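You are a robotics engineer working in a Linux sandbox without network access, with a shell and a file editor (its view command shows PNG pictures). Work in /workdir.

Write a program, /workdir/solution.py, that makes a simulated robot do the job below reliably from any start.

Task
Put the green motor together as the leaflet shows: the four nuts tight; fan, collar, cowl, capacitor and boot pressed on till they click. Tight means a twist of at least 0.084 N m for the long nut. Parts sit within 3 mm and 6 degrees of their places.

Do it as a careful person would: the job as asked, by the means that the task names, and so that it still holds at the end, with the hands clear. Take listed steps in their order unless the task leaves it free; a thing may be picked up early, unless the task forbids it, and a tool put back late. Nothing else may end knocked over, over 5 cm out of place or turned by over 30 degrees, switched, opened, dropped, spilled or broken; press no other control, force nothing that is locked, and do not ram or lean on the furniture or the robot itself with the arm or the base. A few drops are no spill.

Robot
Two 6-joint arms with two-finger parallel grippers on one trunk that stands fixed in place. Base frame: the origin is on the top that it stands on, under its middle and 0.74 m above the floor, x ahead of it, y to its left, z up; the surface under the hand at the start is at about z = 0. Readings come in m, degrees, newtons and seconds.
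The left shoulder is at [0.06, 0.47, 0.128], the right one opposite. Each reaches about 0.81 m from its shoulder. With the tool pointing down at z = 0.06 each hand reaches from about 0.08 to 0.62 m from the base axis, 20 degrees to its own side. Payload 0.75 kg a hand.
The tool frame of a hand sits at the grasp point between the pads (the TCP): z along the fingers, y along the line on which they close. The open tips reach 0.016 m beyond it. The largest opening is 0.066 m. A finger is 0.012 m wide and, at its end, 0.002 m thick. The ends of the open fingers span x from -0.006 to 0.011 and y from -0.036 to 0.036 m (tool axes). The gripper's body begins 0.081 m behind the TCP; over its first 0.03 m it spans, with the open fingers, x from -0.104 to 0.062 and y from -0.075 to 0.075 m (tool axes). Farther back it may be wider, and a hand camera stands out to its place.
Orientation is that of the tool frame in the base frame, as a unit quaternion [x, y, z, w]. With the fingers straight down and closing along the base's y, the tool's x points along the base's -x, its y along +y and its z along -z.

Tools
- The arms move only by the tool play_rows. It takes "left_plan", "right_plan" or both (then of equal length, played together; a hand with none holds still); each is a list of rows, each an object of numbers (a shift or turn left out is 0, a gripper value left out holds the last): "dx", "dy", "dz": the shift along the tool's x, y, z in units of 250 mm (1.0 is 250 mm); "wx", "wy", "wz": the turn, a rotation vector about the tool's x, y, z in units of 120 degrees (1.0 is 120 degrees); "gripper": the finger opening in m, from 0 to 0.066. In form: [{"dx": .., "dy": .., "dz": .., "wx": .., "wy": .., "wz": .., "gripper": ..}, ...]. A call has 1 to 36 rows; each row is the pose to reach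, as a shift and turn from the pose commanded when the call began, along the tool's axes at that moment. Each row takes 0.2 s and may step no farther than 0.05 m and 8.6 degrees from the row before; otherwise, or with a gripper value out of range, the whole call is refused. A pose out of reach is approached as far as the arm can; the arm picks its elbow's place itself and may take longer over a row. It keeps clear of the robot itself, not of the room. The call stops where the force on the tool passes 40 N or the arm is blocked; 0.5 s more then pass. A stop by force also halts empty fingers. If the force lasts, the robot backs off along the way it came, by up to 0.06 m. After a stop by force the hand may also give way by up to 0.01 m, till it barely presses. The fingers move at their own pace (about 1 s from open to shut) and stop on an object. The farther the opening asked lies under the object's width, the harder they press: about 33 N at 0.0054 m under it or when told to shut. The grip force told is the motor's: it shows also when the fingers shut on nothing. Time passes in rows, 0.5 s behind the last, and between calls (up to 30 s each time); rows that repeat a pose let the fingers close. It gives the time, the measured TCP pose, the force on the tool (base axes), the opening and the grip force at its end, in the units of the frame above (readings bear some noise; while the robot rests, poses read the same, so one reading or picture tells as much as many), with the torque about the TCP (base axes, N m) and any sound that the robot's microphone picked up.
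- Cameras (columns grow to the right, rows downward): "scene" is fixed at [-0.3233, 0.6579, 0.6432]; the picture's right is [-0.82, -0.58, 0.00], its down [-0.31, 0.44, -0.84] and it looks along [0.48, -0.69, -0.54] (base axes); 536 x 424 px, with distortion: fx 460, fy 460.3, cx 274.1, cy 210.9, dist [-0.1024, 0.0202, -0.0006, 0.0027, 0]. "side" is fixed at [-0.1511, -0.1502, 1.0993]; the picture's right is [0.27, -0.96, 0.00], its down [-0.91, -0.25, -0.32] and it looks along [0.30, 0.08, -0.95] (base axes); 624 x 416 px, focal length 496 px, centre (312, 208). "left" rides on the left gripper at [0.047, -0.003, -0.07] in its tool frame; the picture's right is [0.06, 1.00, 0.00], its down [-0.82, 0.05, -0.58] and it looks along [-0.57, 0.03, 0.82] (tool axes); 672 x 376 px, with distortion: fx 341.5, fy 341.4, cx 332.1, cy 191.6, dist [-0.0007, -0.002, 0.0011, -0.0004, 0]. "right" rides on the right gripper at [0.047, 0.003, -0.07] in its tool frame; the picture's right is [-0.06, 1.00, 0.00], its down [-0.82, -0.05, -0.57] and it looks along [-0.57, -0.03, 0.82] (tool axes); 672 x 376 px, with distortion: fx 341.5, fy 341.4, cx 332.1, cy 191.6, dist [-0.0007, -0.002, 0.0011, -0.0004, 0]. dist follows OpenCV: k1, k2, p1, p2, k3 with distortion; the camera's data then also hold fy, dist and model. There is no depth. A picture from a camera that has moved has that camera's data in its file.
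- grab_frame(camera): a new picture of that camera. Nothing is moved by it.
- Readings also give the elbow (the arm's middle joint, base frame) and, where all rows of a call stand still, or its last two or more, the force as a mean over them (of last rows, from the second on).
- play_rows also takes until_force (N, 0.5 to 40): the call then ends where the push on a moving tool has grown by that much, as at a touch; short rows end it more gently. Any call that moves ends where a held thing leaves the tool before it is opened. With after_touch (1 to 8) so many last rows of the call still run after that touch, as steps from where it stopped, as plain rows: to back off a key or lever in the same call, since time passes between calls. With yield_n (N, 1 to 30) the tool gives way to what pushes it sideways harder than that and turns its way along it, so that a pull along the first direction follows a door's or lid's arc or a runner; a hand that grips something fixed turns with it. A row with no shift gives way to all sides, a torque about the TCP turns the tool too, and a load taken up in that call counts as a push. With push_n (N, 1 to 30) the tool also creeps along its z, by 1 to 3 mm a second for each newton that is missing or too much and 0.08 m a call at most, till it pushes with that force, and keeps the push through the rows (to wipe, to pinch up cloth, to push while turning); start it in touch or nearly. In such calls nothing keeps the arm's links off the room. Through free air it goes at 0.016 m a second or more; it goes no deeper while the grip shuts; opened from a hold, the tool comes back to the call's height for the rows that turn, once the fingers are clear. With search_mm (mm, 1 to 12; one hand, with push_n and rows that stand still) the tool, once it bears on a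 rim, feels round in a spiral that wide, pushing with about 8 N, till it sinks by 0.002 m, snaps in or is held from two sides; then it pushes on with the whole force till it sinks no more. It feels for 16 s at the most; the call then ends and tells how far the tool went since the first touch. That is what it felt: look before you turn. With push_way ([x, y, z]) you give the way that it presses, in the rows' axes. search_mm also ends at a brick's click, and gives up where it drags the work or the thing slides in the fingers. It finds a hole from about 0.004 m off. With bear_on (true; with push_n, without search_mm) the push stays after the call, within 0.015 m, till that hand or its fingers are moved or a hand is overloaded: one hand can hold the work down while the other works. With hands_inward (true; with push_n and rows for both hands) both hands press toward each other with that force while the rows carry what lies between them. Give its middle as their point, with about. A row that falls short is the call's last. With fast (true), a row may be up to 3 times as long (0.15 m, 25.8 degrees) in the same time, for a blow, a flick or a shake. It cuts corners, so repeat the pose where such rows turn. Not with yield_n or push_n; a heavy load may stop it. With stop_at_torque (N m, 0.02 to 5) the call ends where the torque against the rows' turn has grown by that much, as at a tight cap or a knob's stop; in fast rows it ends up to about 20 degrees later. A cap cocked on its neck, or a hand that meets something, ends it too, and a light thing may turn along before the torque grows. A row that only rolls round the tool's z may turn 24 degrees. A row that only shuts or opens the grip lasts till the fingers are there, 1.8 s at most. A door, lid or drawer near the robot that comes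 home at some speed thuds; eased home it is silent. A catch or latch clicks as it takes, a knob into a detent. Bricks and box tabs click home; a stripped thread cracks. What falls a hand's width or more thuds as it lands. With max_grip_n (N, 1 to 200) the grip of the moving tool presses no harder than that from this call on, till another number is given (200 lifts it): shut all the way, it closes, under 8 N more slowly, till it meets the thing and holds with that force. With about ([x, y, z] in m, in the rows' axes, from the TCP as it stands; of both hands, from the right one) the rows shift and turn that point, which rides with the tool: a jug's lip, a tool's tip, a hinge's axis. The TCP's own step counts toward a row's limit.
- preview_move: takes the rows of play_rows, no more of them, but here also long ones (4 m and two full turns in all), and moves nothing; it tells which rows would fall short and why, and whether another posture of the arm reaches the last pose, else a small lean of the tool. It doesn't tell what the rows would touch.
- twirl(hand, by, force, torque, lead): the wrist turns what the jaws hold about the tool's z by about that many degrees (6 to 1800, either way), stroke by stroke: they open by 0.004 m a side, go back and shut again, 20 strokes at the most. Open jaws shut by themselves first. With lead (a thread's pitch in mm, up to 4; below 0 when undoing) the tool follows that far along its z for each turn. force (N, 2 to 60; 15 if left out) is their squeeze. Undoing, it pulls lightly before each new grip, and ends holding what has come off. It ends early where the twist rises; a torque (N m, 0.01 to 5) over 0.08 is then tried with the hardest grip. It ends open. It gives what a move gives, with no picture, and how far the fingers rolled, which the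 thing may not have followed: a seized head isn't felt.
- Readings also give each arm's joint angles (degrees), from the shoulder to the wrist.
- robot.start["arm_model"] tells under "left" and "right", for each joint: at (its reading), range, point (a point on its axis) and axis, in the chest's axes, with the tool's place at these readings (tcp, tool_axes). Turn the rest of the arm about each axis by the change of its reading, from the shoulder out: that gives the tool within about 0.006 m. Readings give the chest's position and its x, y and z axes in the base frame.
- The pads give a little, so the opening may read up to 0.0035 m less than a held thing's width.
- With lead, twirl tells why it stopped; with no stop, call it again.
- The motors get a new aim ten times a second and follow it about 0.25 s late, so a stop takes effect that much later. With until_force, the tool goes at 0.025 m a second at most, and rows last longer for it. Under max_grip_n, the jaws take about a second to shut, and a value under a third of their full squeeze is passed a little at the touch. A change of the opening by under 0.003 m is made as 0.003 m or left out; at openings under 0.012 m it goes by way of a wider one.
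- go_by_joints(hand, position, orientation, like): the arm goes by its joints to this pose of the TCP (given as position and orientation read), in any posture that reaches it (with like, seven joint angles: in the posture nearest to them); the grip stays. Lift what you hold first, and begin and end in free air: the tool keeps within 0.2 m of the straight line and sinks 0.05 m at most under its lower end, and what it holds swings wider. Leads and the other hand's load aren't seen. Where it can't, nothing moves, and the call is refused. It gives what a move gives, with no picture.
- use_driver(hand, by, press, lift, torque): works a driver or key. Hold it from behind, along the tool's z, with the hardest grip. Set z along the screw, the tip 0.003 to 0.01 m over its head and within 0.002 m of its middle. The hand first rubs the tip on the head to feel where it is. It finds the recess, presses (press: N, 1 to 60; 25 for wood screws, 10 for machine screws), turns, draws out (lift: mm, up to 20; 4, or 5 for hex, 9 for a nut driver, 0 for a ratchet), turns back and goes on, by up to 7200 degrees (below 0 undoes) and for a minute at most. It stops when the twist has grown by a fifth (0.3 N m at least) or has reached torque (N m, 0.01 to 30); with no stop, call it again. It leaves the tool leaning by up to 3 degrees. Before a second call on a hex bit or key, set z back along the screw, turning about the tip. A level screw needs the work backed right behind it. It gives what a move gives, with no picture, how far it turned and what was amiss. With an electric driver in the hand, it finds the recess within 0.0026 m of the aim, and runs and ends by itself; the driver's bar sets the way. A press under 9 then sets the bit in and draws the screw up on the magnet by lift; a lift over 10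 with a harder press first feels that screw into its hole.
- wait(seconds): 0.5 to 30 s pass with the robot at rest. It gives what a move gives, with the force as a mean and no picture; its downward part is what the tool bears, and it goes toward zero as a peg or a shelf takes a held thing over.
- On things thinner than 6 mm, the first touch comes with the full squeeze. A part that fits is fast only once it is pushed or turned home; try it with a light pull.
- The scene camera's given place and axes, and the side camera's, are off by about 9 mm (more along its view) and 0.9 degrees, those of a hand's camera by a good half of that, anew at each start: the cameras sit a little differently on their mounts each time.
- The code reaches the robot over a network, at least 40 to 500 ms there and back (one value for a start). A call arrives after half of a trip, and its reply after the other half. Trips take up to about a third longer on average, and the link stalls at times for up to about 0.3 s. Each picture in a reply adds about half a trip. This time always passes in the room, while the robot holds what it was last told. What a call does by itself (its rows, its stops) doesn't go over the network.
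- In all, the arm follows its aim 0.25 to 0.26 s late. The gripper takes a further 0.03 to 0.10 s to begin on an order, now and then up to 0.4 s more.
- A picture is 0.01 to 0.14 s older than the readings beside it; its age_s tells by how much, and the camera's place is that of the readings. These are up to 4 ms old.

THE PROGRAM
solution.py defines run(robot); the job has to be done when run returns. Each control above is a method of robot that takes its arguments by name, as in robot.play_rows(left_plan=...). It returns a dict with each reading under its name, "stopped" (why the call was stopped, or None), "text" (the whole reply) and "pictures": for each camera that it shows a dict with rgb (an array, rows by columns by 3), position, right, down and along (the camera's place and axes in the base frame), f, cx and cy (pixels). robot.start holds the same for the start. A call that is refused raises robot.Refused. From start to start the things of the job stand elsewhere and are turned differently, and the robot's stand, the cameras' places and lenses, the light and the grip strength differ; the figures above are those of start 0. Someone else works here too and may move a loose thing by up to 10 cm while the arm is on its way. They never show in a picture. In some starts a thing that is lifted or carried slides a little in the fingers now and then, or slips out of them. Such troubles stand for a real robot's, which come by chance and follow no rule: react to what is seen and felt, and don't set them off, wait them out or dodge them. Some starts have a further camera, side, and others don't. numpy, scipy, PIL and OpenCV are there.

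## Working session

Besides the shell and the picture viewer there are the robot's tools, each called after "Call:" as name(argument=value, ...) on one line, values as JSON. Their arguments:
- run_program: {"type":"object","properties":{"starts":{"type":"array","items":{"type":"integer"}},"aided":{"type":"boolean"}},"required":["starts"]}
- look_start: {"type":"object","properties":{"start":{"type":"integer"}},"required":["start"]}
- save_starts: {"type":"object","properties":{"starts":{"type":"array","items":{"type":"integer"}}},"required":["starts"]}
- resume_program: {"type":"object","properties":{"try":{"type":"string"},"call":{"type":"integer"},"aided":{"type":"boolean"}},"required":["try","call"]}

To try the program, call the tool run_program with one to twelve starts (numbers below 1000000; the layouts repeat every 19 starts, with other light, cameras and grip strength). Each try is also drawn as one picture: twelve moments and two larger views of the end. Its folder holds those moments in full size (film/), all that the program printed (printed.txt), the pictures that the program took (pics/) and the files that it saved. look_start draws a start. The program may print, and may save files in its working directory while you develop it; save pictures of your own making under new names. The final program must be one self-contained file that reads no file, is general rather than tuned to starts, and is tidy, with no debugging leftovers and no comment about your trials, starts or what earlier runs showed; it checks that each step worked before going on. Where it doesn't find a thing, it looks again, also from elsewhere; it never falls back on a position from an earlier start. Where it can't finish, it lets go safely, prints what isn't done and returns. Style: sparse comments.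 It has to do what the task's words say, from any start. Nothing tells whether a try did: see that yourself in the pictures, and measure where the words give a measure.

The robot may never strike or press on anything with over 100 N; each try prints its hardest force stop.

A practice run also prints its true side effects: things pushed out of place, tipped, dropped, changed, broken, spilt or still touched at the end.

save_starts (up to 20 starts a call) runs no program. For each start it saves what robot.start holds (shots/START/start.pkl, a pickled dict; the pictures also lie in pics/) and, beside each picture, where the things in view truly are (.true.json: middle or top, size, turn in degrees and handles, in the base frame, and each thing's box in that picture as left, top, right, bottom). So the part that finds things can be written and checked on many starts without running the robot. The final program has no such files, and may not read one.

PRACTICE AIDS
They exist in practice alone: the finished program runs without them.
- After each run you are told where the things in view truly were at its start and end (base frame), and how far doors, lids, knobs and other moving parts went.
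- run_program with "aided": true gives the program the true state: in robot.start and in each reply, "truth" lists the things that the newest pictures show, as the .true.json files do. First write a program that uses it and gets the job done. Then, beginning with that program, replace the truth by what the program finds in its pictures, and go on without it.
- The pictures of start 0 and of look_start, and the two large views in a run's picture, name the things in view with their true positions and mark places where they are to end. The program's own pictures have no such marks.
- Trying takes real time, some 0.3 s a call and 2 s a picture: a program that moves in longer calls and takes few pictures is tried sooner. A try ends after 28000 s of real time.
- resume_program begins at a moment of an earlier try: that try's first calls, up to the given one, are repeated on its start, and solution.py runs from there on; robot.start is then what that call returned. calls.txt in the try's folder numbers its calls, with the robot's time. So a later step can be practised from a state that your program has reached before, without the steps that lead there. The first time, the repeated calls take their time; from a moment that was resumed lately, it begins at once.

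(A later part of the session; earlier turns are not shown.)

```bash
cd /workdir; cat src/c_parts.py src/d_view.py
```

```text
# ---------------------------------------------------------------- the hand and the parts

SHARP = 1
PAD = 3.5
TIP = 16.0
STUD_RADIUS = 56.0
STUD_ANGLES = (45, 135, 225, 315)
STUD_TOP = 125.5
RIM_TOP = 105.5
CUP_RADIUS = 73.0
CUP_TOP = 73.3
CUP_FLOOR = 51.0
SHAFT_TOP = 179.0


@lru_cache
def fingers(width):
    """What the two fingers fill at this opening, in the tool's frame."""
    blade = [(-1.6, 0, 16), (8.8, 0, 16), (-1.6, 2, 16), (8.8, 2, 16), (17, 4, -30), (17, 23.5, -30),
             (-20.2, 5.1, -35), (-20.2, 24, -35)]
    root = [(x, y, z) for x in (-22, 18) for y, z in ((5, -30), (24, -30), (42, -40), (42, -81), (5, -81))]
    return [Block([(x, way * (y + width / 2), z) for x, y, z in part]) for part in (blade, root) for way in (-1, 1)]


def finger_edges(width):
    """Thin slices whose outlines are those of the fingers' ends."""
    face = [(8.8, 0, 16), (-1.6, 0, 16), (15.2, 18.4, -20), (-20.2, 5.1, -35)]
    return [Wire(np.array(face) * [1, way, 1] + [0, way * width / 2, 0], ((0, 1), (0, 2), (1, 3))) for way in (-1, 1)]


def cuboid(xs, ys, zs):
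    return Block(list(itertools.product(xs, ys, zs)))


BODY = [cuboid((-34, 34), (-76, 76), (-130, -81)), cuboid((0, 70), (-26, 26), (-111, -62)),
        cuboid((-110, 0), (-36, 36), (-180, -84)), cuboid((-45, 62), (-55, 55), (-235, -110))]
MAST = [Lathe((0, 0), (50, 0), (50, 46), (43, 48), (43, 72), (35, 75), (35, 120), (0, 120)),
        Block([p + c for p in around(28, range(0, 360, 45)) for c in ([0, 0, 100], [-160, 0, 565])])]
PEDESTAL = [Lathe((0, 0), (105, 0), (105, 8), (70, 10), (70, 85), (58, 88), (58, 165), (0, 165))]


class Kind:
    """A sort of thing, with its origin under its middle.

    paint lists coloured bands as (colour, inner radius, outer radius, height); width is what the
    fingers close on, tips the height at which their ends do it, and period the turn after which
    it looks the same (0 if it is round).
    """

    def __init__(self, name, solids, paint, width=0.0, tips=0.0, period=0, mass=0.0, gap=6.0):
        self.name, self.solids, self.paint, self.width, self.tips = name, solids, paint, width, tips
        self.period, self.mass = period, mass
        self.spots = [(colour, np.vstack([around(r, range(0, 360, 24), z) for r in np.linspace(inner, outer, 3)]))
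                      for colour, inner, outer, z in paint]
        self.cloud = cloud(solids, gap)
        self.height = self.cloud[:, 2].max()
        self.radius = norm(self.cloud[:, :2], axis=1).max()
        self.middle = (self.cloud[:, 2].min() + self.height) / 2 * UP
        self.size = norm(self.cloud - self.middle, axis=1).max()


def ring(radius, height, edge=0.5, hole=5.2, mouth=0.7):
    return Lathe((hole, 0), (radius, 0), (radius, height - edge, SHARP), (radius - edge, height),
                 (hole + mouth, height, SHARP), (hole, height - mouth))


def lug(angle, start, half, low, high):
    corners = np.array([(x, y, 0) for x in (start, STUD_RADIUS - 2) for y in (-half, half)])
    return prism(corners @ rz(angle).T, low, high + 0.3, seen=False)


def housing_solids():
    solids = [Lathe((23.1, 30), (45.3, 30), (45.3, RIM_TOP, SHARP), (40.1, RIM_TOP, SHARP), (40.1, 94.8),
                    (23.1, 94.8, SHARP)),
              Lathe((0, 6), (36, 6), (36, 28), (50, 28), (50, 99), (46, 99), (46, 92), (22, 92), (22, 34), (0, 34),
                    seen=False),
              Lathe((28, 94), (38, 94), (38, 104), (28, 104), seen=False),
              box(67.5, 67.5, 0, 6.2)]
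    for angle in STUD_ANGLES:
        at = around(STUD_RADIUS, angle)
        solids.append(Lathe((0, RIM_TOP), (3, RIM_TOP), (3, STUD_TOP - 0.6), (2.4, STUD_TOP), (0, STUD_TOP), at=at))
        solids.append(Lathe((0, 28), (7, 28), (7, 38), (3, 38), (3, 97), (7, 97), (7, RIM_TOP), (0, RIM_TOP),
                            at=at, seen=False))
        solids.append(lug(angle, 43, 6.5, 97, RIM_TOP))
    return solids


def shield_solids():
    solids = [Lathe((13, 0), (44.9, 0), (44.9, 8.4, SHARP), (40.8, 8.4), (40.8, 12.8, SHARP), (39.8, 13.8),
                    (37, 13.8, SHARP), (37, 9), (18.8, 9), (18.8, 23.2, SHARP), (18, 24), (5.9, 24, SHARP),
                    (5.9, 18.2), (13, 18.2))]
    for angle in STUD_ANGLES:
        solids.append(Lathe((3.55, 0), (7.85, 0), (7.85, 8.3, SHARP), (7.35, 8.8), (3.55, 8.8, SHARP),
                            at=around(STUD_RADIUS, angle)))
        solids.append(lug(angle, 42, 6.5, 0, 8.4))
    return solids


HOUSING = Kind("housing", housing_solids(), [("copper", 29, 36, 104), ("green", 41.5, 44, RIM_TOP)], period=90)
CUP = Kind("cup", [Lathe((0, 48.3), (18.8, 48.3), (18.8, CUP_TOP, SHARP), (15.7, CUP_TOP, SHARP), (15.7, CUP_FLOOR),
                         (0, CUP_FLOOR))], [])
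BLOCK = Kind("block", [box(36, 36, 0, 29.5)], [("wood", 16, 33, 29.5)], period=90)
LEAFLET = Kind("leaflet", [Block([(x, y, z) for y in (-210, 210) for x, z in ((0, 0), (135, 265), (138, 263), (3, 0))]),
                           prism([(3, -210), (3, 210), (193, -210), (193, 210)], 0, 2)], [], gap=14)
ROTOR = Kind("rotor", [Lathe((0, 0), (5, 0), (5, 21), (13, 21), (13, 29), (7, 29), (7, 31), (19.7, 31),
                             (22.5, 36.5, SHARP), (22.5, 78.5, SHARP), (19.7, 84.3, SHARP), (7, 84.3),
                             (7, 91.5, SHARP), (5, 91.5), (5, 164), (4, 165), (0, 165))],
             [("grey", 9, 18, 84.3)], 10, 115, mass=0.5)
SLINGER = Kind("slinger", [ring(15, 8)], [("white", 7, 13.5, 8)], 30, 2)
BEARING = Kind("bearing", [Lathe((5.1, 0), (13, 0), (13, 8, SHARP), (10.8, 8, SHARP), (7.3, 8, SHARP),
                                 (5.1, 8, SHARP))], [("pink", 8.3, 9.8, 8), ("grey", 11.8, 12.2, 8)], 26, 2)
SHIELD = Kind("end shield", shield_solids(), [("green", 8, 17, 24), ("green", 21, 35, 9)], 37.5, 15, period=90, mass=0.1)
NUT = Kind("nut", [prism(around(7.5, range(30, 390, 60)), 0, 14),
                   Lathe((3, 0), (3.5, 0), (3.5, 13.99), (3, 14.2, SHARP))], [("steel", 4.2, 5.6, 14)], 13, 6.5, period=60)
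SEAL = Kind("dust seal", [ring(10, 8, 0.8)], [("black", 6.5, 8.8, 8)], 20, 2)
SPACER = Kind("spacer", [ring(8, 8, 0.4)], [("brass", 5.8, 7.4, 8)], 16, 2)
FAN = Kind("fan", [Lathe((5.2, 0), (37, 0), (37, 2.4), (10.8, 2.4), (10.8, 22, SHARP), (5.2, 22, SHARP))],
           [("yellow", 13, 34, 2.4)], 21.6, 13)
COLLAR = Kind("collar", [ring(8.5, 9, 0.5)], [("red", 6, 7.8, 9)], 17, 2.5)
COWL = Kind("cowl", [Lathe((42.5, 0), (44, 0), (44, 49.2, SHARP), (42.8, 50.3), (41.5, 50.3, SHARP), (41.5, 48.3)),
                     Lathe((0, 48), (21.6, 48), (21.6, 66.6, SHARP), (19.7, 68.5), (0, 68.5)),
                     Lathe((0, 47), (42, 47), (42, 49), (0, 49), seen=False)],
            [("black", 23, 41, 49.5)], 43, 57, mass=0.08)
CAPACITOR = Kind("capacitor", [Lathe((0, 0), (15, 0), (15, 54.3, SHARP), (13.3, 56), (0, 56))],
                 [("white", 0, 12, 56)], 30, 42, mass=0.05)
BOOT = Kind("boot", [Lathe((0, 0), (18, 0), (18, 13.3, SHARP), (16.3, 15), (0, 15))], [("blue", 0, 15, 15)], 36, 5)


# ---------------------------------------------------------------- pictures

BENCH_TINT = np.array([0.95, 1.0, 1.05])
# hue, its tolerance, and the ramps of saturation and brightness
COLOURS = {"copper": (20, 8, (0.3, 0.5), (0.3, 0.5)), "green": (147, 22, (0.14, 0.24), (0.2, 0.4)),
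           "wood": (30, 7, (0.2, 0.3), (0.5, 0.7)), "yellow": (50, 9, (0.2, 0.38), (0.9, 1.2)),
           "brass": (45, 12, (0.06, 0.2), (0.4, 0.6)), "red": (2, 10, (0.25, 0.4), (0.7, 1.0)),
           "pink": (2, 16, (0.08, 0.2), (0.6, 0.9)), "blue": (220, 12, (0.28, 0.42), (0.7, 1.0)),
           "white": (0, 180, (0.3, 0.2), (1.15, 1.35)), "black": (0, 180, (0.5, 0.35), (0.92, 0.72)),
           "steel": (0, 180, (0.3, 0.18), (0.95, 1.25)), "grey": (0, 180, (0.35, 0.25), (0.5, 0.7))}


def on_bench(points):
    return (np.abs(points[..., 0] - 170) < 310) & (np.abs(points[..., 1]) < 480)


class View:
    """One picture with its lens. Points are given in the camera's own frame."""

    def __init__(self, picture):
        self.rgb = np.asarray(picture["rgb"])
        self.image = cv2.GaussianBlur(self.rgb.astype(np.float32), (0, 0), 0.7)
        self.size = np.array(self.rgb.shape[1::-1])
        self.focal = np.array([picture["f"], picture.get("fy", picture["f"])], float)
        self.centre = np.array([picture["cx"], picture["cy"]], float)
        self.lens = np.array(picture.get("dist", [0] * 5), float)
        axes = np.array([picture["right"], picture["down"], picture["along"]], float).T
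        self.told = pose(1000 * np.asarray(picture["position"]), Rotation.from_matrix(axes).as_matrix())
        self.camera = self.told
        self.screens, self.clutter, self.colours = [], [], {}

    def bend(self, flat):
        x, y = flat[..., 0], flat[..., 1]
        k1, k2, p1, p2, k3 = self.lens
        r = np.minimum(x * x + y * y, 2.0)
        gain = 1 + r * (k1 + r * (k2 + r * k3))
        return np.stack([x * gain + 2 * p1 * x * y + p2 * (r + 2 * x * x),
                         y * gain + p1 * (r + 2 * y * y) + 2 * p2 * x * y], -1)

    def project(self, points):
        return self.bend(points[..., :2] / np.maximum(points[..., 2:], 1e-3)) * self.focal + self.centre

    def pixels(self, points):
        """Where points of the base frame show."""
        return self.project(carry(inverse(self.camera), points))

    def rays(self, pixels):
        bent = (np.asarray(pixels, float) - self.centre) / self.focal
        flat = bent
        for _ in range(6):
            flat = flat + bent - self.bend(flat)
        return unit(np.concatenate([flat, np.ones_like(flat[..., :1])], -1)) @ self.camera[:3, :3].T

    def on_level(self, pixels, z):
        rays, eye = self.rays(pixels), self.camera[:3, 3]
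        return eye + rays * (z - eye[2]) / np.minimum(rays[..., 2:], -1e-3)

    def inside(self, pixels, margin=3):
        return ((pixels > margin) & (pixels < self.size - 1 - margin)).all(-1)

    def sample(self, pixels):
        grid = np.asarray(pixels, np.float32)
        grid = grid[None] if grid.ndim == 2 else grid
        values = cv2.remap(self.image, grid[..., 0], grid[..., 1], cv2.INTER_LINEAR, borderMode=cv2.BORDER_REPLICATE)
        return values.reshape(np.shape(pixels)[:-1] + (3,))

    @cached_property
    def gaps(self):
        """For twelve directions, each pixel's distance from the nearest edge that runs that way."""
        grey = self.image.mean(-1, keepdims=True)
        layers = np.dstack([grey, 1.4 * (self.image - grey)])
        dx, dy = cv2.Sobel(layers, -1, 1, 0), cv2.Sobel(layers, -1, 0, 1)
        best = (dx ** 2 + dy ** 2).argmax(-1)[..., None]
        slope = np.concatenate([np.take_along_axis(d, best, -1) for d in (dx, dy)], -1)
        lines = cv2.Canny(slope[..., 0].astype(np.int16), slope[..., 1].astype(np.int16), 20, 36, L2gradient=True) > 0
        bins = [direction_bins(slope, shift) for shift in (-1, 0, 1)]
        return np.array([cv2.distanceTransform(np.uint8(~(lines & np.any([b == k for b in bins], 0))), cv2.DIST_L2, 3)
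                         for k in range(12)])

    def cover(self, shapes, margin=0):
        """The pixels that these shapes, placed in the camera's frame, may cover."""
        mask = np.zeros(self.rgb.shape[:2], np.uint8)
        for solids, place in shapes:
            for solid in solids:
                points = carry(place, solid.hull)
                points = points[points[:, 2] > 0.25 * norm(points, axis=1)]
                if len(points) > 2:
                    cv2.fillConvexPoly(mask, cv2.convexHull(np.rint(self.project(points)).astype(np.int32)), 1)
        return cv2.dilate(mask, np.ones((2 * margin + 1,) * 2)) > 0

    @cached_property
    def tones(self):
        """Hue, saturation and brightness, taken against the bench top."""
        rows, columns = np.mgrid[:self.size[1], :self.size[0]].astype(np.float32)
        grid = np.dstack([columns, rows])[4::8, 4::8]
        floor = self.on_level(grid, 0)
        bare = ~self.cover(self.screens, 4)[4::8, 4::8] & on_bench(floor)
        values = self.image[4::8, 4::8] + 1
        bare &= np.ptp(values, axis=-1) < 0.3 * values.max(-1)
        bare &= ~self.cover(self.clutter)[4::8, 4::8]
        if bare.sum() < 40:
            bare[:] = True
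        values = np.log(values[bare])
        x, y = columns / self.size[0] - 0.5, rows / self.size[0] - 0.3
        terms = np.dstack([1 + 0 * x, x, y, x * x, x * y, y * y])
        known, level = terms[4::8, 4::8][bare], values.mean(1)
        base, surface = np.median(level), np.zeros(6)
        for _ in range(5):
            weight = 1 / (1 + ((level - base - known @ surface) / 0.07) ** 2) ** 2
            surface = np.linalg.solve(known.T @ (weight[:, None] * known) + 0.1 * np.eye(6),
                                      known.T @ (weight * (level - base)))
        cast = np.average(values - level[:, None], 0, weight) - np.log(BENCH_TINT)
        plain = self.image / np.exp((base + (terms @ surface).clip(-0.3, 0.3))[..., None] + cast)
        return cv2.split(cv2.cvtColor(plain.astype(np.float32), cv2.COLOR_RGB2HSV))

    def colour(self, name):
        """How well each pixel suits a colour, from 0 to 1."""
        if name not in self.colours:
            hue, saturation, brightness = self.tones
            middle, width, (s0, s1), (b0, b1) = COLOURS[name]
            self.colours[name] = (ramp(np.abs(wrap(hue - middle)), width + 6, width) * ramp(saturation, s0, s1)
                                  * ramp(brightness, b0, b1))
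        return self.colours[name]

    def edges(self, pixels, normals, reach, pitch=0.5):
        """Offsets along the normals at which the colour changes across them, and how strongly."""
        half = int(np.ceil(reach / pitch)) + 2
        steps = pitch * np.arange(-half, half + 1)
        line = pixels[:, None] + steps[None, :, None] * normals[:, None]
        beside = (normals[:, ::-1] * [1, -1])[:, None]
        one, middle, other = (self.sample(line + k * beside) for k in (-1, 0, 1))
        profile = (one + middle + other) / 3
        across = contrast((profile[:, 2:] - profile[:, :-2]) / (2 * pitch))
        strength = np.sqrt(np.maximum(across - 2 * contrast((one - other)[:, 1:-1] / 2), 0))
        low, mid, high = across[:, :-2] ** 0.5, across[:, 1:-1] ** 0.5, across[:, 2:] ** 0.5
        peak = (mid > low) & (mid >= high) & (strength[:, 1:-1] > 1.5)
        offsets = steps[2:-2] + 0.5 * pitch * (low - high) / np.minimum(low - 2 * mid + high, -1e-6)
        return np.where(peak, offsets, 0), np.where(peak, strength[:, 1:-1], 0)

    def trace(self, solids, place, others=(), spacing=3.5):
        """The visible lines of a shape: its own points, their pixels and the outward normals there."""
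        eye = inverse(place)[:3, 3]
        points, tangents, outward = outline(solids, eye, spacing * norm(eye) / self.focal[0])
        seen = carry(place, points)
        pixels = self.project(seen)
        along = unit(self.project(carry(place, points + 0.1 * tangents)) - pixels)
        normals = along[:, ::-1] * [1, -1]
        side = ((self.project(carry(place, points + 0.1 * outward)) - pixels) * normals).sum(1)
        normals *= np.where(side < 0, -1, 1)[:, None]
        keep = self.inside(pixels) & (seen[:, 2] > 10)
        keep[keep] = ~screened(others, carry(place, points + 0.15 * outward)[keep])
        return points[keep], pixels[keep], normals[keep], keep.mean()


def direction_bins(normals, shift=0.0):
    return np.rint(np.arctan2(normals[..., 1], normals[..., 0]) * 12 / np.pi + shift).astype(int) % 12


def ramp(value, low, high):
    return np.clip((value - low) / (high - low), 0, 1)


def contrast(change):
    grey = change.mean(-1)
    return grey ** 2 + 2 * ((change - grey[..., None]) ** 2).sum(-1)


def screened(others, points):
    """Which points of the camera's frame lie behind these shapes."""
    out = np.zeros(len(points), bool)
    for solids, place in others:
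        back = inverse(place)
        out |= hidden(solids, carry(back, points), back[:3, 3])
    return out


class Fit:
    """A shape fitted to the edges of a picture.

    place is its pose in the camera's frame; spread is the covariance of a step in its own axes.
    """

    def __init__(self, view, solids, place, spread, reach=4.0, others=(), start=None):
        self.view, self.solids, self.others = view, solids, others
        self.guess, self.place = place, place if start is None else start
        self.score, self.count, self.share, self.swell = 0.0, 0, 0.0, 0.0
        prior = np.zeros((7, 7))
        prior[:6, :6] = np.linalg.inv(spread + 1e-6 * np.eye(6))
        prior[6, 6] = 0.25 ** -2
        while self.settle(prior, reach) and reach > 1.6:
            reach = max(1.6, 0.6 * reach)

    def settle(self, prior, reach):
        points, pixels, normals, self.share = self.view.trace(self.solids, self.place, self.others)
        self.points, self.count = points, len(points)
        if self.count < 10:
            self.score = 0.0
            return False
        offsets, strength = self.view.edges(pixels, normals, reach + 1)
        merit = strength / (strength + 8)
        slopes = np.array([((self.view.project(carry(nudged(self.place, n), points)) - pixels) * normals).sum(1)
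                           for n in np.eye(6) * 0.05]).T / 0.05
        slopes = np.c_[slopes, np.ones(self.count)]
        start = np.r_[step_between(self.guess, self.place), 0]
        step = np.r_[np.zeros(6), self.swell]
        worth = min(1.0, 40 / self.count) / 0.5 ** 2
        for width in reach * np.array([0.7, 0.6, 0.5, 0.45, 0.45]):
            miss = offsets - (slopes @ step)[:, None]
            likely = merit * np.exp(-0.5 * (miss / width) ** 2)
            best = np.arange(self.count), likely.argmax(1)
            weight = worth * likely[best] / (likely[best] + 0.15)
            normal = slopes.T @ (weight[:, None] * slopes)
            pull = slopes.T @ (weight * offsets[best])
            step = np.linalg.solve(normal + prior, pull - prior @ start)
        self.hits = (np.abs(offsets[best] - slopes @ step) < 0.9) & (strength[best] > 2)
        self.score = float(np.mean(np.where(self.hits, strength[best] / (strength[best] + 1), 0)))
        self.place, self.swell = nudged(self.place, step[:6]), step[6]
        pull = pull - normal[:, :6] @ step[:6]
        gain = normal[:6, 6] / (normal[6, 6] + prior[6, 6])
        self.information = normal[:6, :6] - np.outer(gain, normal[6, :6])
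        self.pull = pull[:6] - gain * pull[6]
        return True


def search(view, solids, place, spread, others=(), paint=None, count=500):
    """Samples poses round a doubtful one; gives the merit and the pose that suits edges and colours best."""
    points, pixels, normals, _ = view.trace(solids, place, others, spacing=4.0)
    if len(points) < 8:
        return 0.0, place
    random = np.random.default_rng(0)
    chosen = random.permutation(len(points))[:160]
    points, pixels, bins = points[chosen], pixels[chosen], direction_bins(normals[chosen])

    def shown(steps, points):
        moved = points + steps[:, None, :3] + np.cross(np.radians(steps[:, None, 3:]), points)
        where = np.rint(view.project(carry(place, moved))).astype(int).clip(0, view.size - 1)
        return where[..., 1], where[..., 0]

    slopes = np.array([(view.project(carry(nudged(place, n), points)) - pixels).ravel() for n in 0.05 * np.eye(6)])
    stiffness = slopes @ slopes.T / 0.05 ** 2 / len(points)
    prior = np.linalg.inv(spread + 1e-6 * np.eye(6))
    doubt = np.sqrt(np.trace(stiffness @ spread))
    steps = random.normal(size=(4 * count, 6)) @ np.linalg.cholesky(spread + 1e-6 * np.eye(6)).T
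    for width in np.geomspace(np.clip(doubt / 4, 1.5, 6), 1.0, 3 + int(min(doubt / 4, 5))):
        merit = np.exp(-0.5 * (view.gaps[(bins, *shown(steps, points))] / width) ** 2).sum(1) / (len(points) + 4)
        for colour, spots in paint or ():
            merit += 0.6 * view.colour(colour)[shown(steps, spots)].mean(1) / len(paint)
        merit -= 0.004 * ((steps @ prior) * steps).sum(1)
        best = steps[np.argsort(-merit)[:count // 20]]
        scatter = np.linalg.cholesky(np.linalg.inv(4 * prior + stiffness / (0.7 * width) ** 2))
        steps = np.vstack([best, np.repeat(best, 20, 0) + random.normal(size=(20 * len(best), 6)) @ scatter.T])
    return merit.max(), nudged(place, best[0])
```

```bash
cd /workdir; cat src/e_world.py
```

```text
# ---------------------------------------------------------------- what is where

def variances(*deviations):
    return np.diag(np.square(np.hstack(deviations).astype(float)))


class Filter:
    """A Kalman filter over the errors of both arms and of the things' poses."""

    def __init__(self):
        self.spread = np.zeros((0, 0))
        self.members = []

    def enter(self, member, spread):
        size = len(self.spread)
        member.span = slice(size, size + len(spread))
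        self.spread = np.pad(self.spread, (0, len(spread)))
        self.members.append(member)
        self.reset(member, spread)

    def reset(self, member, spread, parent=None):
        """Starts a member anew, by itself or as riding on a parent."""
        self.spread[member.span] = self.spread[:, member.span] = 0
        if parent:
            link = transfer(inverse(member.pose) @ parent.pose)
            self.spread[member.span] = link @ self.spread[parent.span]
            self.spread[:, member.span] = self.spread[:, parent.span] @ link.T
        self.spread[member.span, member.span] += spread

    def fade(self, span, keep, deviations):
        self.spread[span] *= keep
        self.spread[:, span] *= keep
        self.spread[span, span] += (1 - keep ** 2) * variances(deviations)

    def rows(self, *blocks):
        out = np.zeros((6, len(self.spread)))
        for member, block in blocks:
            out[:, member.span] = block
        return out

    def weigh(self, rows, expected, fit, blur):
        """The correction that a fit asks for, the doubt that it removes, and how surprising it is."""
        offset = step_between(expected, fit.place)
        soften = np.linalg.inv(np.eye(6) + fit.information @ blur)
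        information = soften @ fit.information
        vector = soften @ (fit.information @ offset + fit.pull)
        across = self.spread @ rows.T
        inner = np.linalg.inv(np.eye(6) + information @ rows @ across)
        weights = inner @ vector
        return across @ weights, across @ inner @ information @ across.T, weights @ rows @ across @ weights

    def correct(self, correction, certainty):
        self.spread -= (certainty + certainty.T) / 2
        for member in self.members:
            member.correct(correction[member.span])


class Thing:
    def __init__(self, kind, place, state="loose"):
        self.kind, self.pose, self.state = kind, place, state
        self.missed = False

    def correct(self, step):
        self.pose = nudged(self.pose, step)

    @property
    def middle(self):
        return carry(self.pose, self.kind.middle)


class Linkage:
    """An arm as it truly stands: its joints are offset, bend under weight and wander a little."""
    WANDER = (0.06, 0.08, 0.08, 0.1, 0.1, 0.1)

    def __init__(self, side, start, estimate):
        self.side, self.filter = side, estimate
        way = 1 if side == "left" else -1
        self.chain = Chain(1000 * np.array(start["chest position"]) + (60, 470 * way, 0), side == "left")
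        self.load = 0.0
        self.errors = np.zeros(18)
        self.q = None
        self.read(start)
        told = inverse(self.chain.tool(self.q)) @ View(start["pictures"][side]).told
        self.mount = told
        estimate.enter(self, variances((1.5, 1.5, 1.5, 3, 3, 2), (0.01, 0.06, 0.06, 0.3, 0.3, 0.1), self.WANDER,
                                       (5, 5, 5, 0.4, 0.4, 0.4)))

    def read(self, reply):
        side = self.side
        q = np.delete(np.array(reply[side + "_joint angles"], float), 2)
        place = 1000 * np.array(reply[side + "_position"])
        slopes = self.chain.jacobian(q)[:3]
        q += slopes.T @ np.linalg.solve(slopes @ slopes.T + 4 * np.eye(3), place - self.chain.tool(q)[:3, 3])
        if self.q is not None:
            keep = np.exp(-norm(q - self.q) / 40)
            self.errors[12:] *= keep
            self.filter.fade(slice(self.span.start + 12, self.span.start + 18), keep, self.WANDER)
        self.q = q
        self.width = 1000 * reply[side + "_grip_width"]
        self.force = np.array(reply[side + "_contact_force"], float)

    def correct(self, step):
        self.errors += step[:18]
        self.mount = nudged(self.mount, step[18:])

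    def deviation(self, q):
        return self.errors[:6] + self.errors[6:12] * self.chain.moments(q, self.load) + self.errors[12:]

    @property
    def joints(self):
        return self.q + self.deviation(self.q)

    @property
    def tool(self):
        return self.chain.tool(self.joints)

    @property
    def camera(self):
        return self.tool @ self.mount

    def slopes(self):
        """How the camera's pose, in its own axes, depends on the errors."""
        own = np.kron(np.eye(2), self.tool[:3, :3].T) @ self.chain.jacobian(self.joints)
        joints = transfer(inverse(self.mount)) @ own
        return np.hstack([joints, joints * self.chain.moments(self.q, self.load), joints, np.eye(6)])


STANDING = variances(8, 8, 0.1, 0.1, 0.1, 15)


class World:
    """The things on the bench, kept up to date from pictures."""

    def __init__(self):
        self.filter = Filter()
        self.things = []

    def add(self, kind, place, state="loose", spread=STANDING):
        thing = Thing(kind, place, state)
        self.filter.enter(thing, spread)
        self.things.append(thing)
        return thing

    def of(self, kind, *states):
        return [t for t in self.things if t.kind is kind and (t.state in states or not states)]

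    def present(self):
        return [t for t in self.things if t.state in ("loose", "placed", "fixed")]

    def shapes(self, view, things):
        back = inverse(view.camera)
        return [(t.kind.solids, back @ t.pose) for t in things] + [(MAST, back)]

    def in_front(self, view, kind, place, thing=None):
        """The shapes that may hide a part of a thing at this place in the camera's frame."""
        middle, near = carry(place, kind.middle), []
        for other in self.present():
            there = carry(inverse(view.camera), other.middle)
            cone = np.arcsin(min(1, other.kind.size / norm(there))) + np.arcsin(min(1, kind.size / norm(middle)))
            if other is not thing and np.arccos(min(1, unit(there) @ unit(middle))) < cone:
                near.append(other)
        return view.screens + self.shapes(view, near)

    def expect(self, view, thing):
        place = inverse(view.camera) @ thing.pose
        rows = self.filter.rows((view.arm, -transfer(inverse(place)) @ view.arm.slopes()))
        if thing in self.things:
            rows[:, thing.span] = np.eye(6)
        return place, rows, rows @ self.filter.spread @ rows.T

    def accept(self, view, thing, fit, limit=30.0):
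        place, rows, _ = self.expect(view, thing)
        sight = np.r_[inverse(place)[:3, 3] - thing.kind.middle, 0, 0, 0]
        blur = variances([0.12] * 3, [0.15] * 3) + np.outer(sight, sight) * (0.12 / thing.kind.radius + 0.002) ** 2
        correction, certainty, fit.surprise = self.filter.weigh(rows, place, fit, blur)
        if fit.surprise > limit:
            return False
        self.filter.correct(correction, certainty)
        view.camera = view.arm.camera
        return True

    def match(self, view, thing, extra=0.0):
        """Fits a thing near where it is expected."""
        place, _, spread = self.expect(view, thing)
        spread = 2 * spread + variances([0.3] * 3, [0.3] * 3) + extra
        return locate(view, thing.kind, place, spread, self.in_front(view, thing.kind, place, thing))

    def calibrate_mount(self, view):
        """Finds the camera's place on the hand from the outlines of the empty fingers."""
        arm = view.arm
        solids, expected = finger_edges(arm.width), inverse(arm.mount)
        rows = self.filter.rows((arm, np.hstack([np.zeros((6, 18)), -transfer(arm.mount)])))
        spread = 2 * rows @ self.filter.spread @ rows.T + variances([0.3] * 3, [0.1] * 3)
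        fit = Fit(view, solids, expected, spread, start=search(view, solids, expected, spread, count=1500)[1])
        if fit.score < 0.75:
            return False
        self.filter.correct(*self.filter.weigh(rows, expected, fit, variances([0.4] * 3, [0.2] * 3))[:2])
        return True

    def candidates(self, view, kind):
        """Places where the picture has this kind's colour and nothing known stands."""
        colour, inner, outer, level = kind.paint[0]
        pitch = float(np.clip(outer / 8, 1.0, 4.0))
        xs, ys = np.arange(-140, 480, pitch), np.arange(-480, 480, pitch)
        points = np.dstack([*np.meshgrid(xs, ys), np.full((len(ys), len(xs)), level)])
        seen = carry(inverse(view.camera), points).astype(np.float32)
        pixels = np.where(seen[..., 2:] > 20, view.project(seen), -9).astype(np.float32)
        taken = [t for t in self.present() if not t.missed and (t.kind.height > 20 or t.kind.radius > kind.radius - 3)]
        free = ~view.cover(view.screens + self.shapes(view, taken), 1)
        suits, shown = (cv2.remap(np.float32(layer), pixels, None, cv2.INTER_LINEAR)
                        for layer in (view.colour(colour) * free, free))
        reach = kind.radius + 7
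        radii = norm(np.dstack(np.mgrid[-reach:reach + pitch:pitch, -reach:reach + pitch:pitch]), axis=-1)
        band, beyond = (radii > inner - 0.5) & (radii < outer + 0.5), (radii > reach - 4) & (radii < reach)
        rest = (radii < inner - 2) | beyond if 2 < inner < 9 else beyond
        mean = lambda layer, kernel: cv2.filter2D(layer, -1, np.float32(kernel / kernel.sum()))
        response = (mean(suits, band) - mean(suits, rest)) / np.maximum(mean(shown, band), 0.6)
        peaks = (response > 0.3) & (response == cv2.dilate(response, np.ones((int(kind.radius / pitch) * 2 + 1,) * 2)))
        return [points[peaks][i] * [1, 1, 0] for i in np.argsort(-response[peaks])[:6]]

    def examine(self, view, kind, spot):
        """The best fit of an upright thing of this kind near a spot."""
        extra = variances([2 + kind.radius / 10] * 2, 0.1, 0.1, 0.1, 6)
        yaws = np.arange(0, kind.period or 1, 15)
        fits = [self.match(view, Thing(kind, pose(spot, rz(yaw))), extra) for yaw in yaws]
        return max(fits, key=lambda fit: fit.score)

    def discover(self, view, kind):
        """Fits of things of this kind that are not known to stand there."""
        found = []
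        for spot in self.candidates(view, kind):
            fit = self.examine(view, kind, spot)
            if fit.score > 0.6 and fit.paint > 0.5 and fit.share > 0.55:
                found.append(fit)
        return found


def locate(view, kind, place, spread, others):
    """Fits a kind of thing near a pose in the camera's frame, searching first if that is doubtful."""
    middle = carry(place, kind.middle)
    across = np.eye(3) - np.outer(unit(middle), unit(middle))
    motion = across @ place[:3, :3] @ transfer(pose(-kind.middle))[:3]
    doubt = np.sqrt(np.trace(motion @ spread @ motion.T)) * view.focal[0] / norm(middle)

    def paint(place):
        bands = [(colour, spots[~screened(others + [(kind.solids, place)], carry(place, spots + 0.5 * UP))
                                & view.inside(view.project(carry(place, spots)))]) for colour, spots in kind.spots]
        return [band for band in bands if len(band[1]) > 3]

    start = search(view, kind.solids, place, spread, others, paint(place))[1] if doubt > 2 else place
    fit = Fit(view, kind.solids, place, spread, 3.0, others, start)
    fit.paint = min((view.colour(colour)[tuple(np.rint(view.project(carry(fit.place, spots))).astype(int).T[::-1])].mean()
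                     for colour, spots in paint(fit.place)), default=0.0)
    return fit
```

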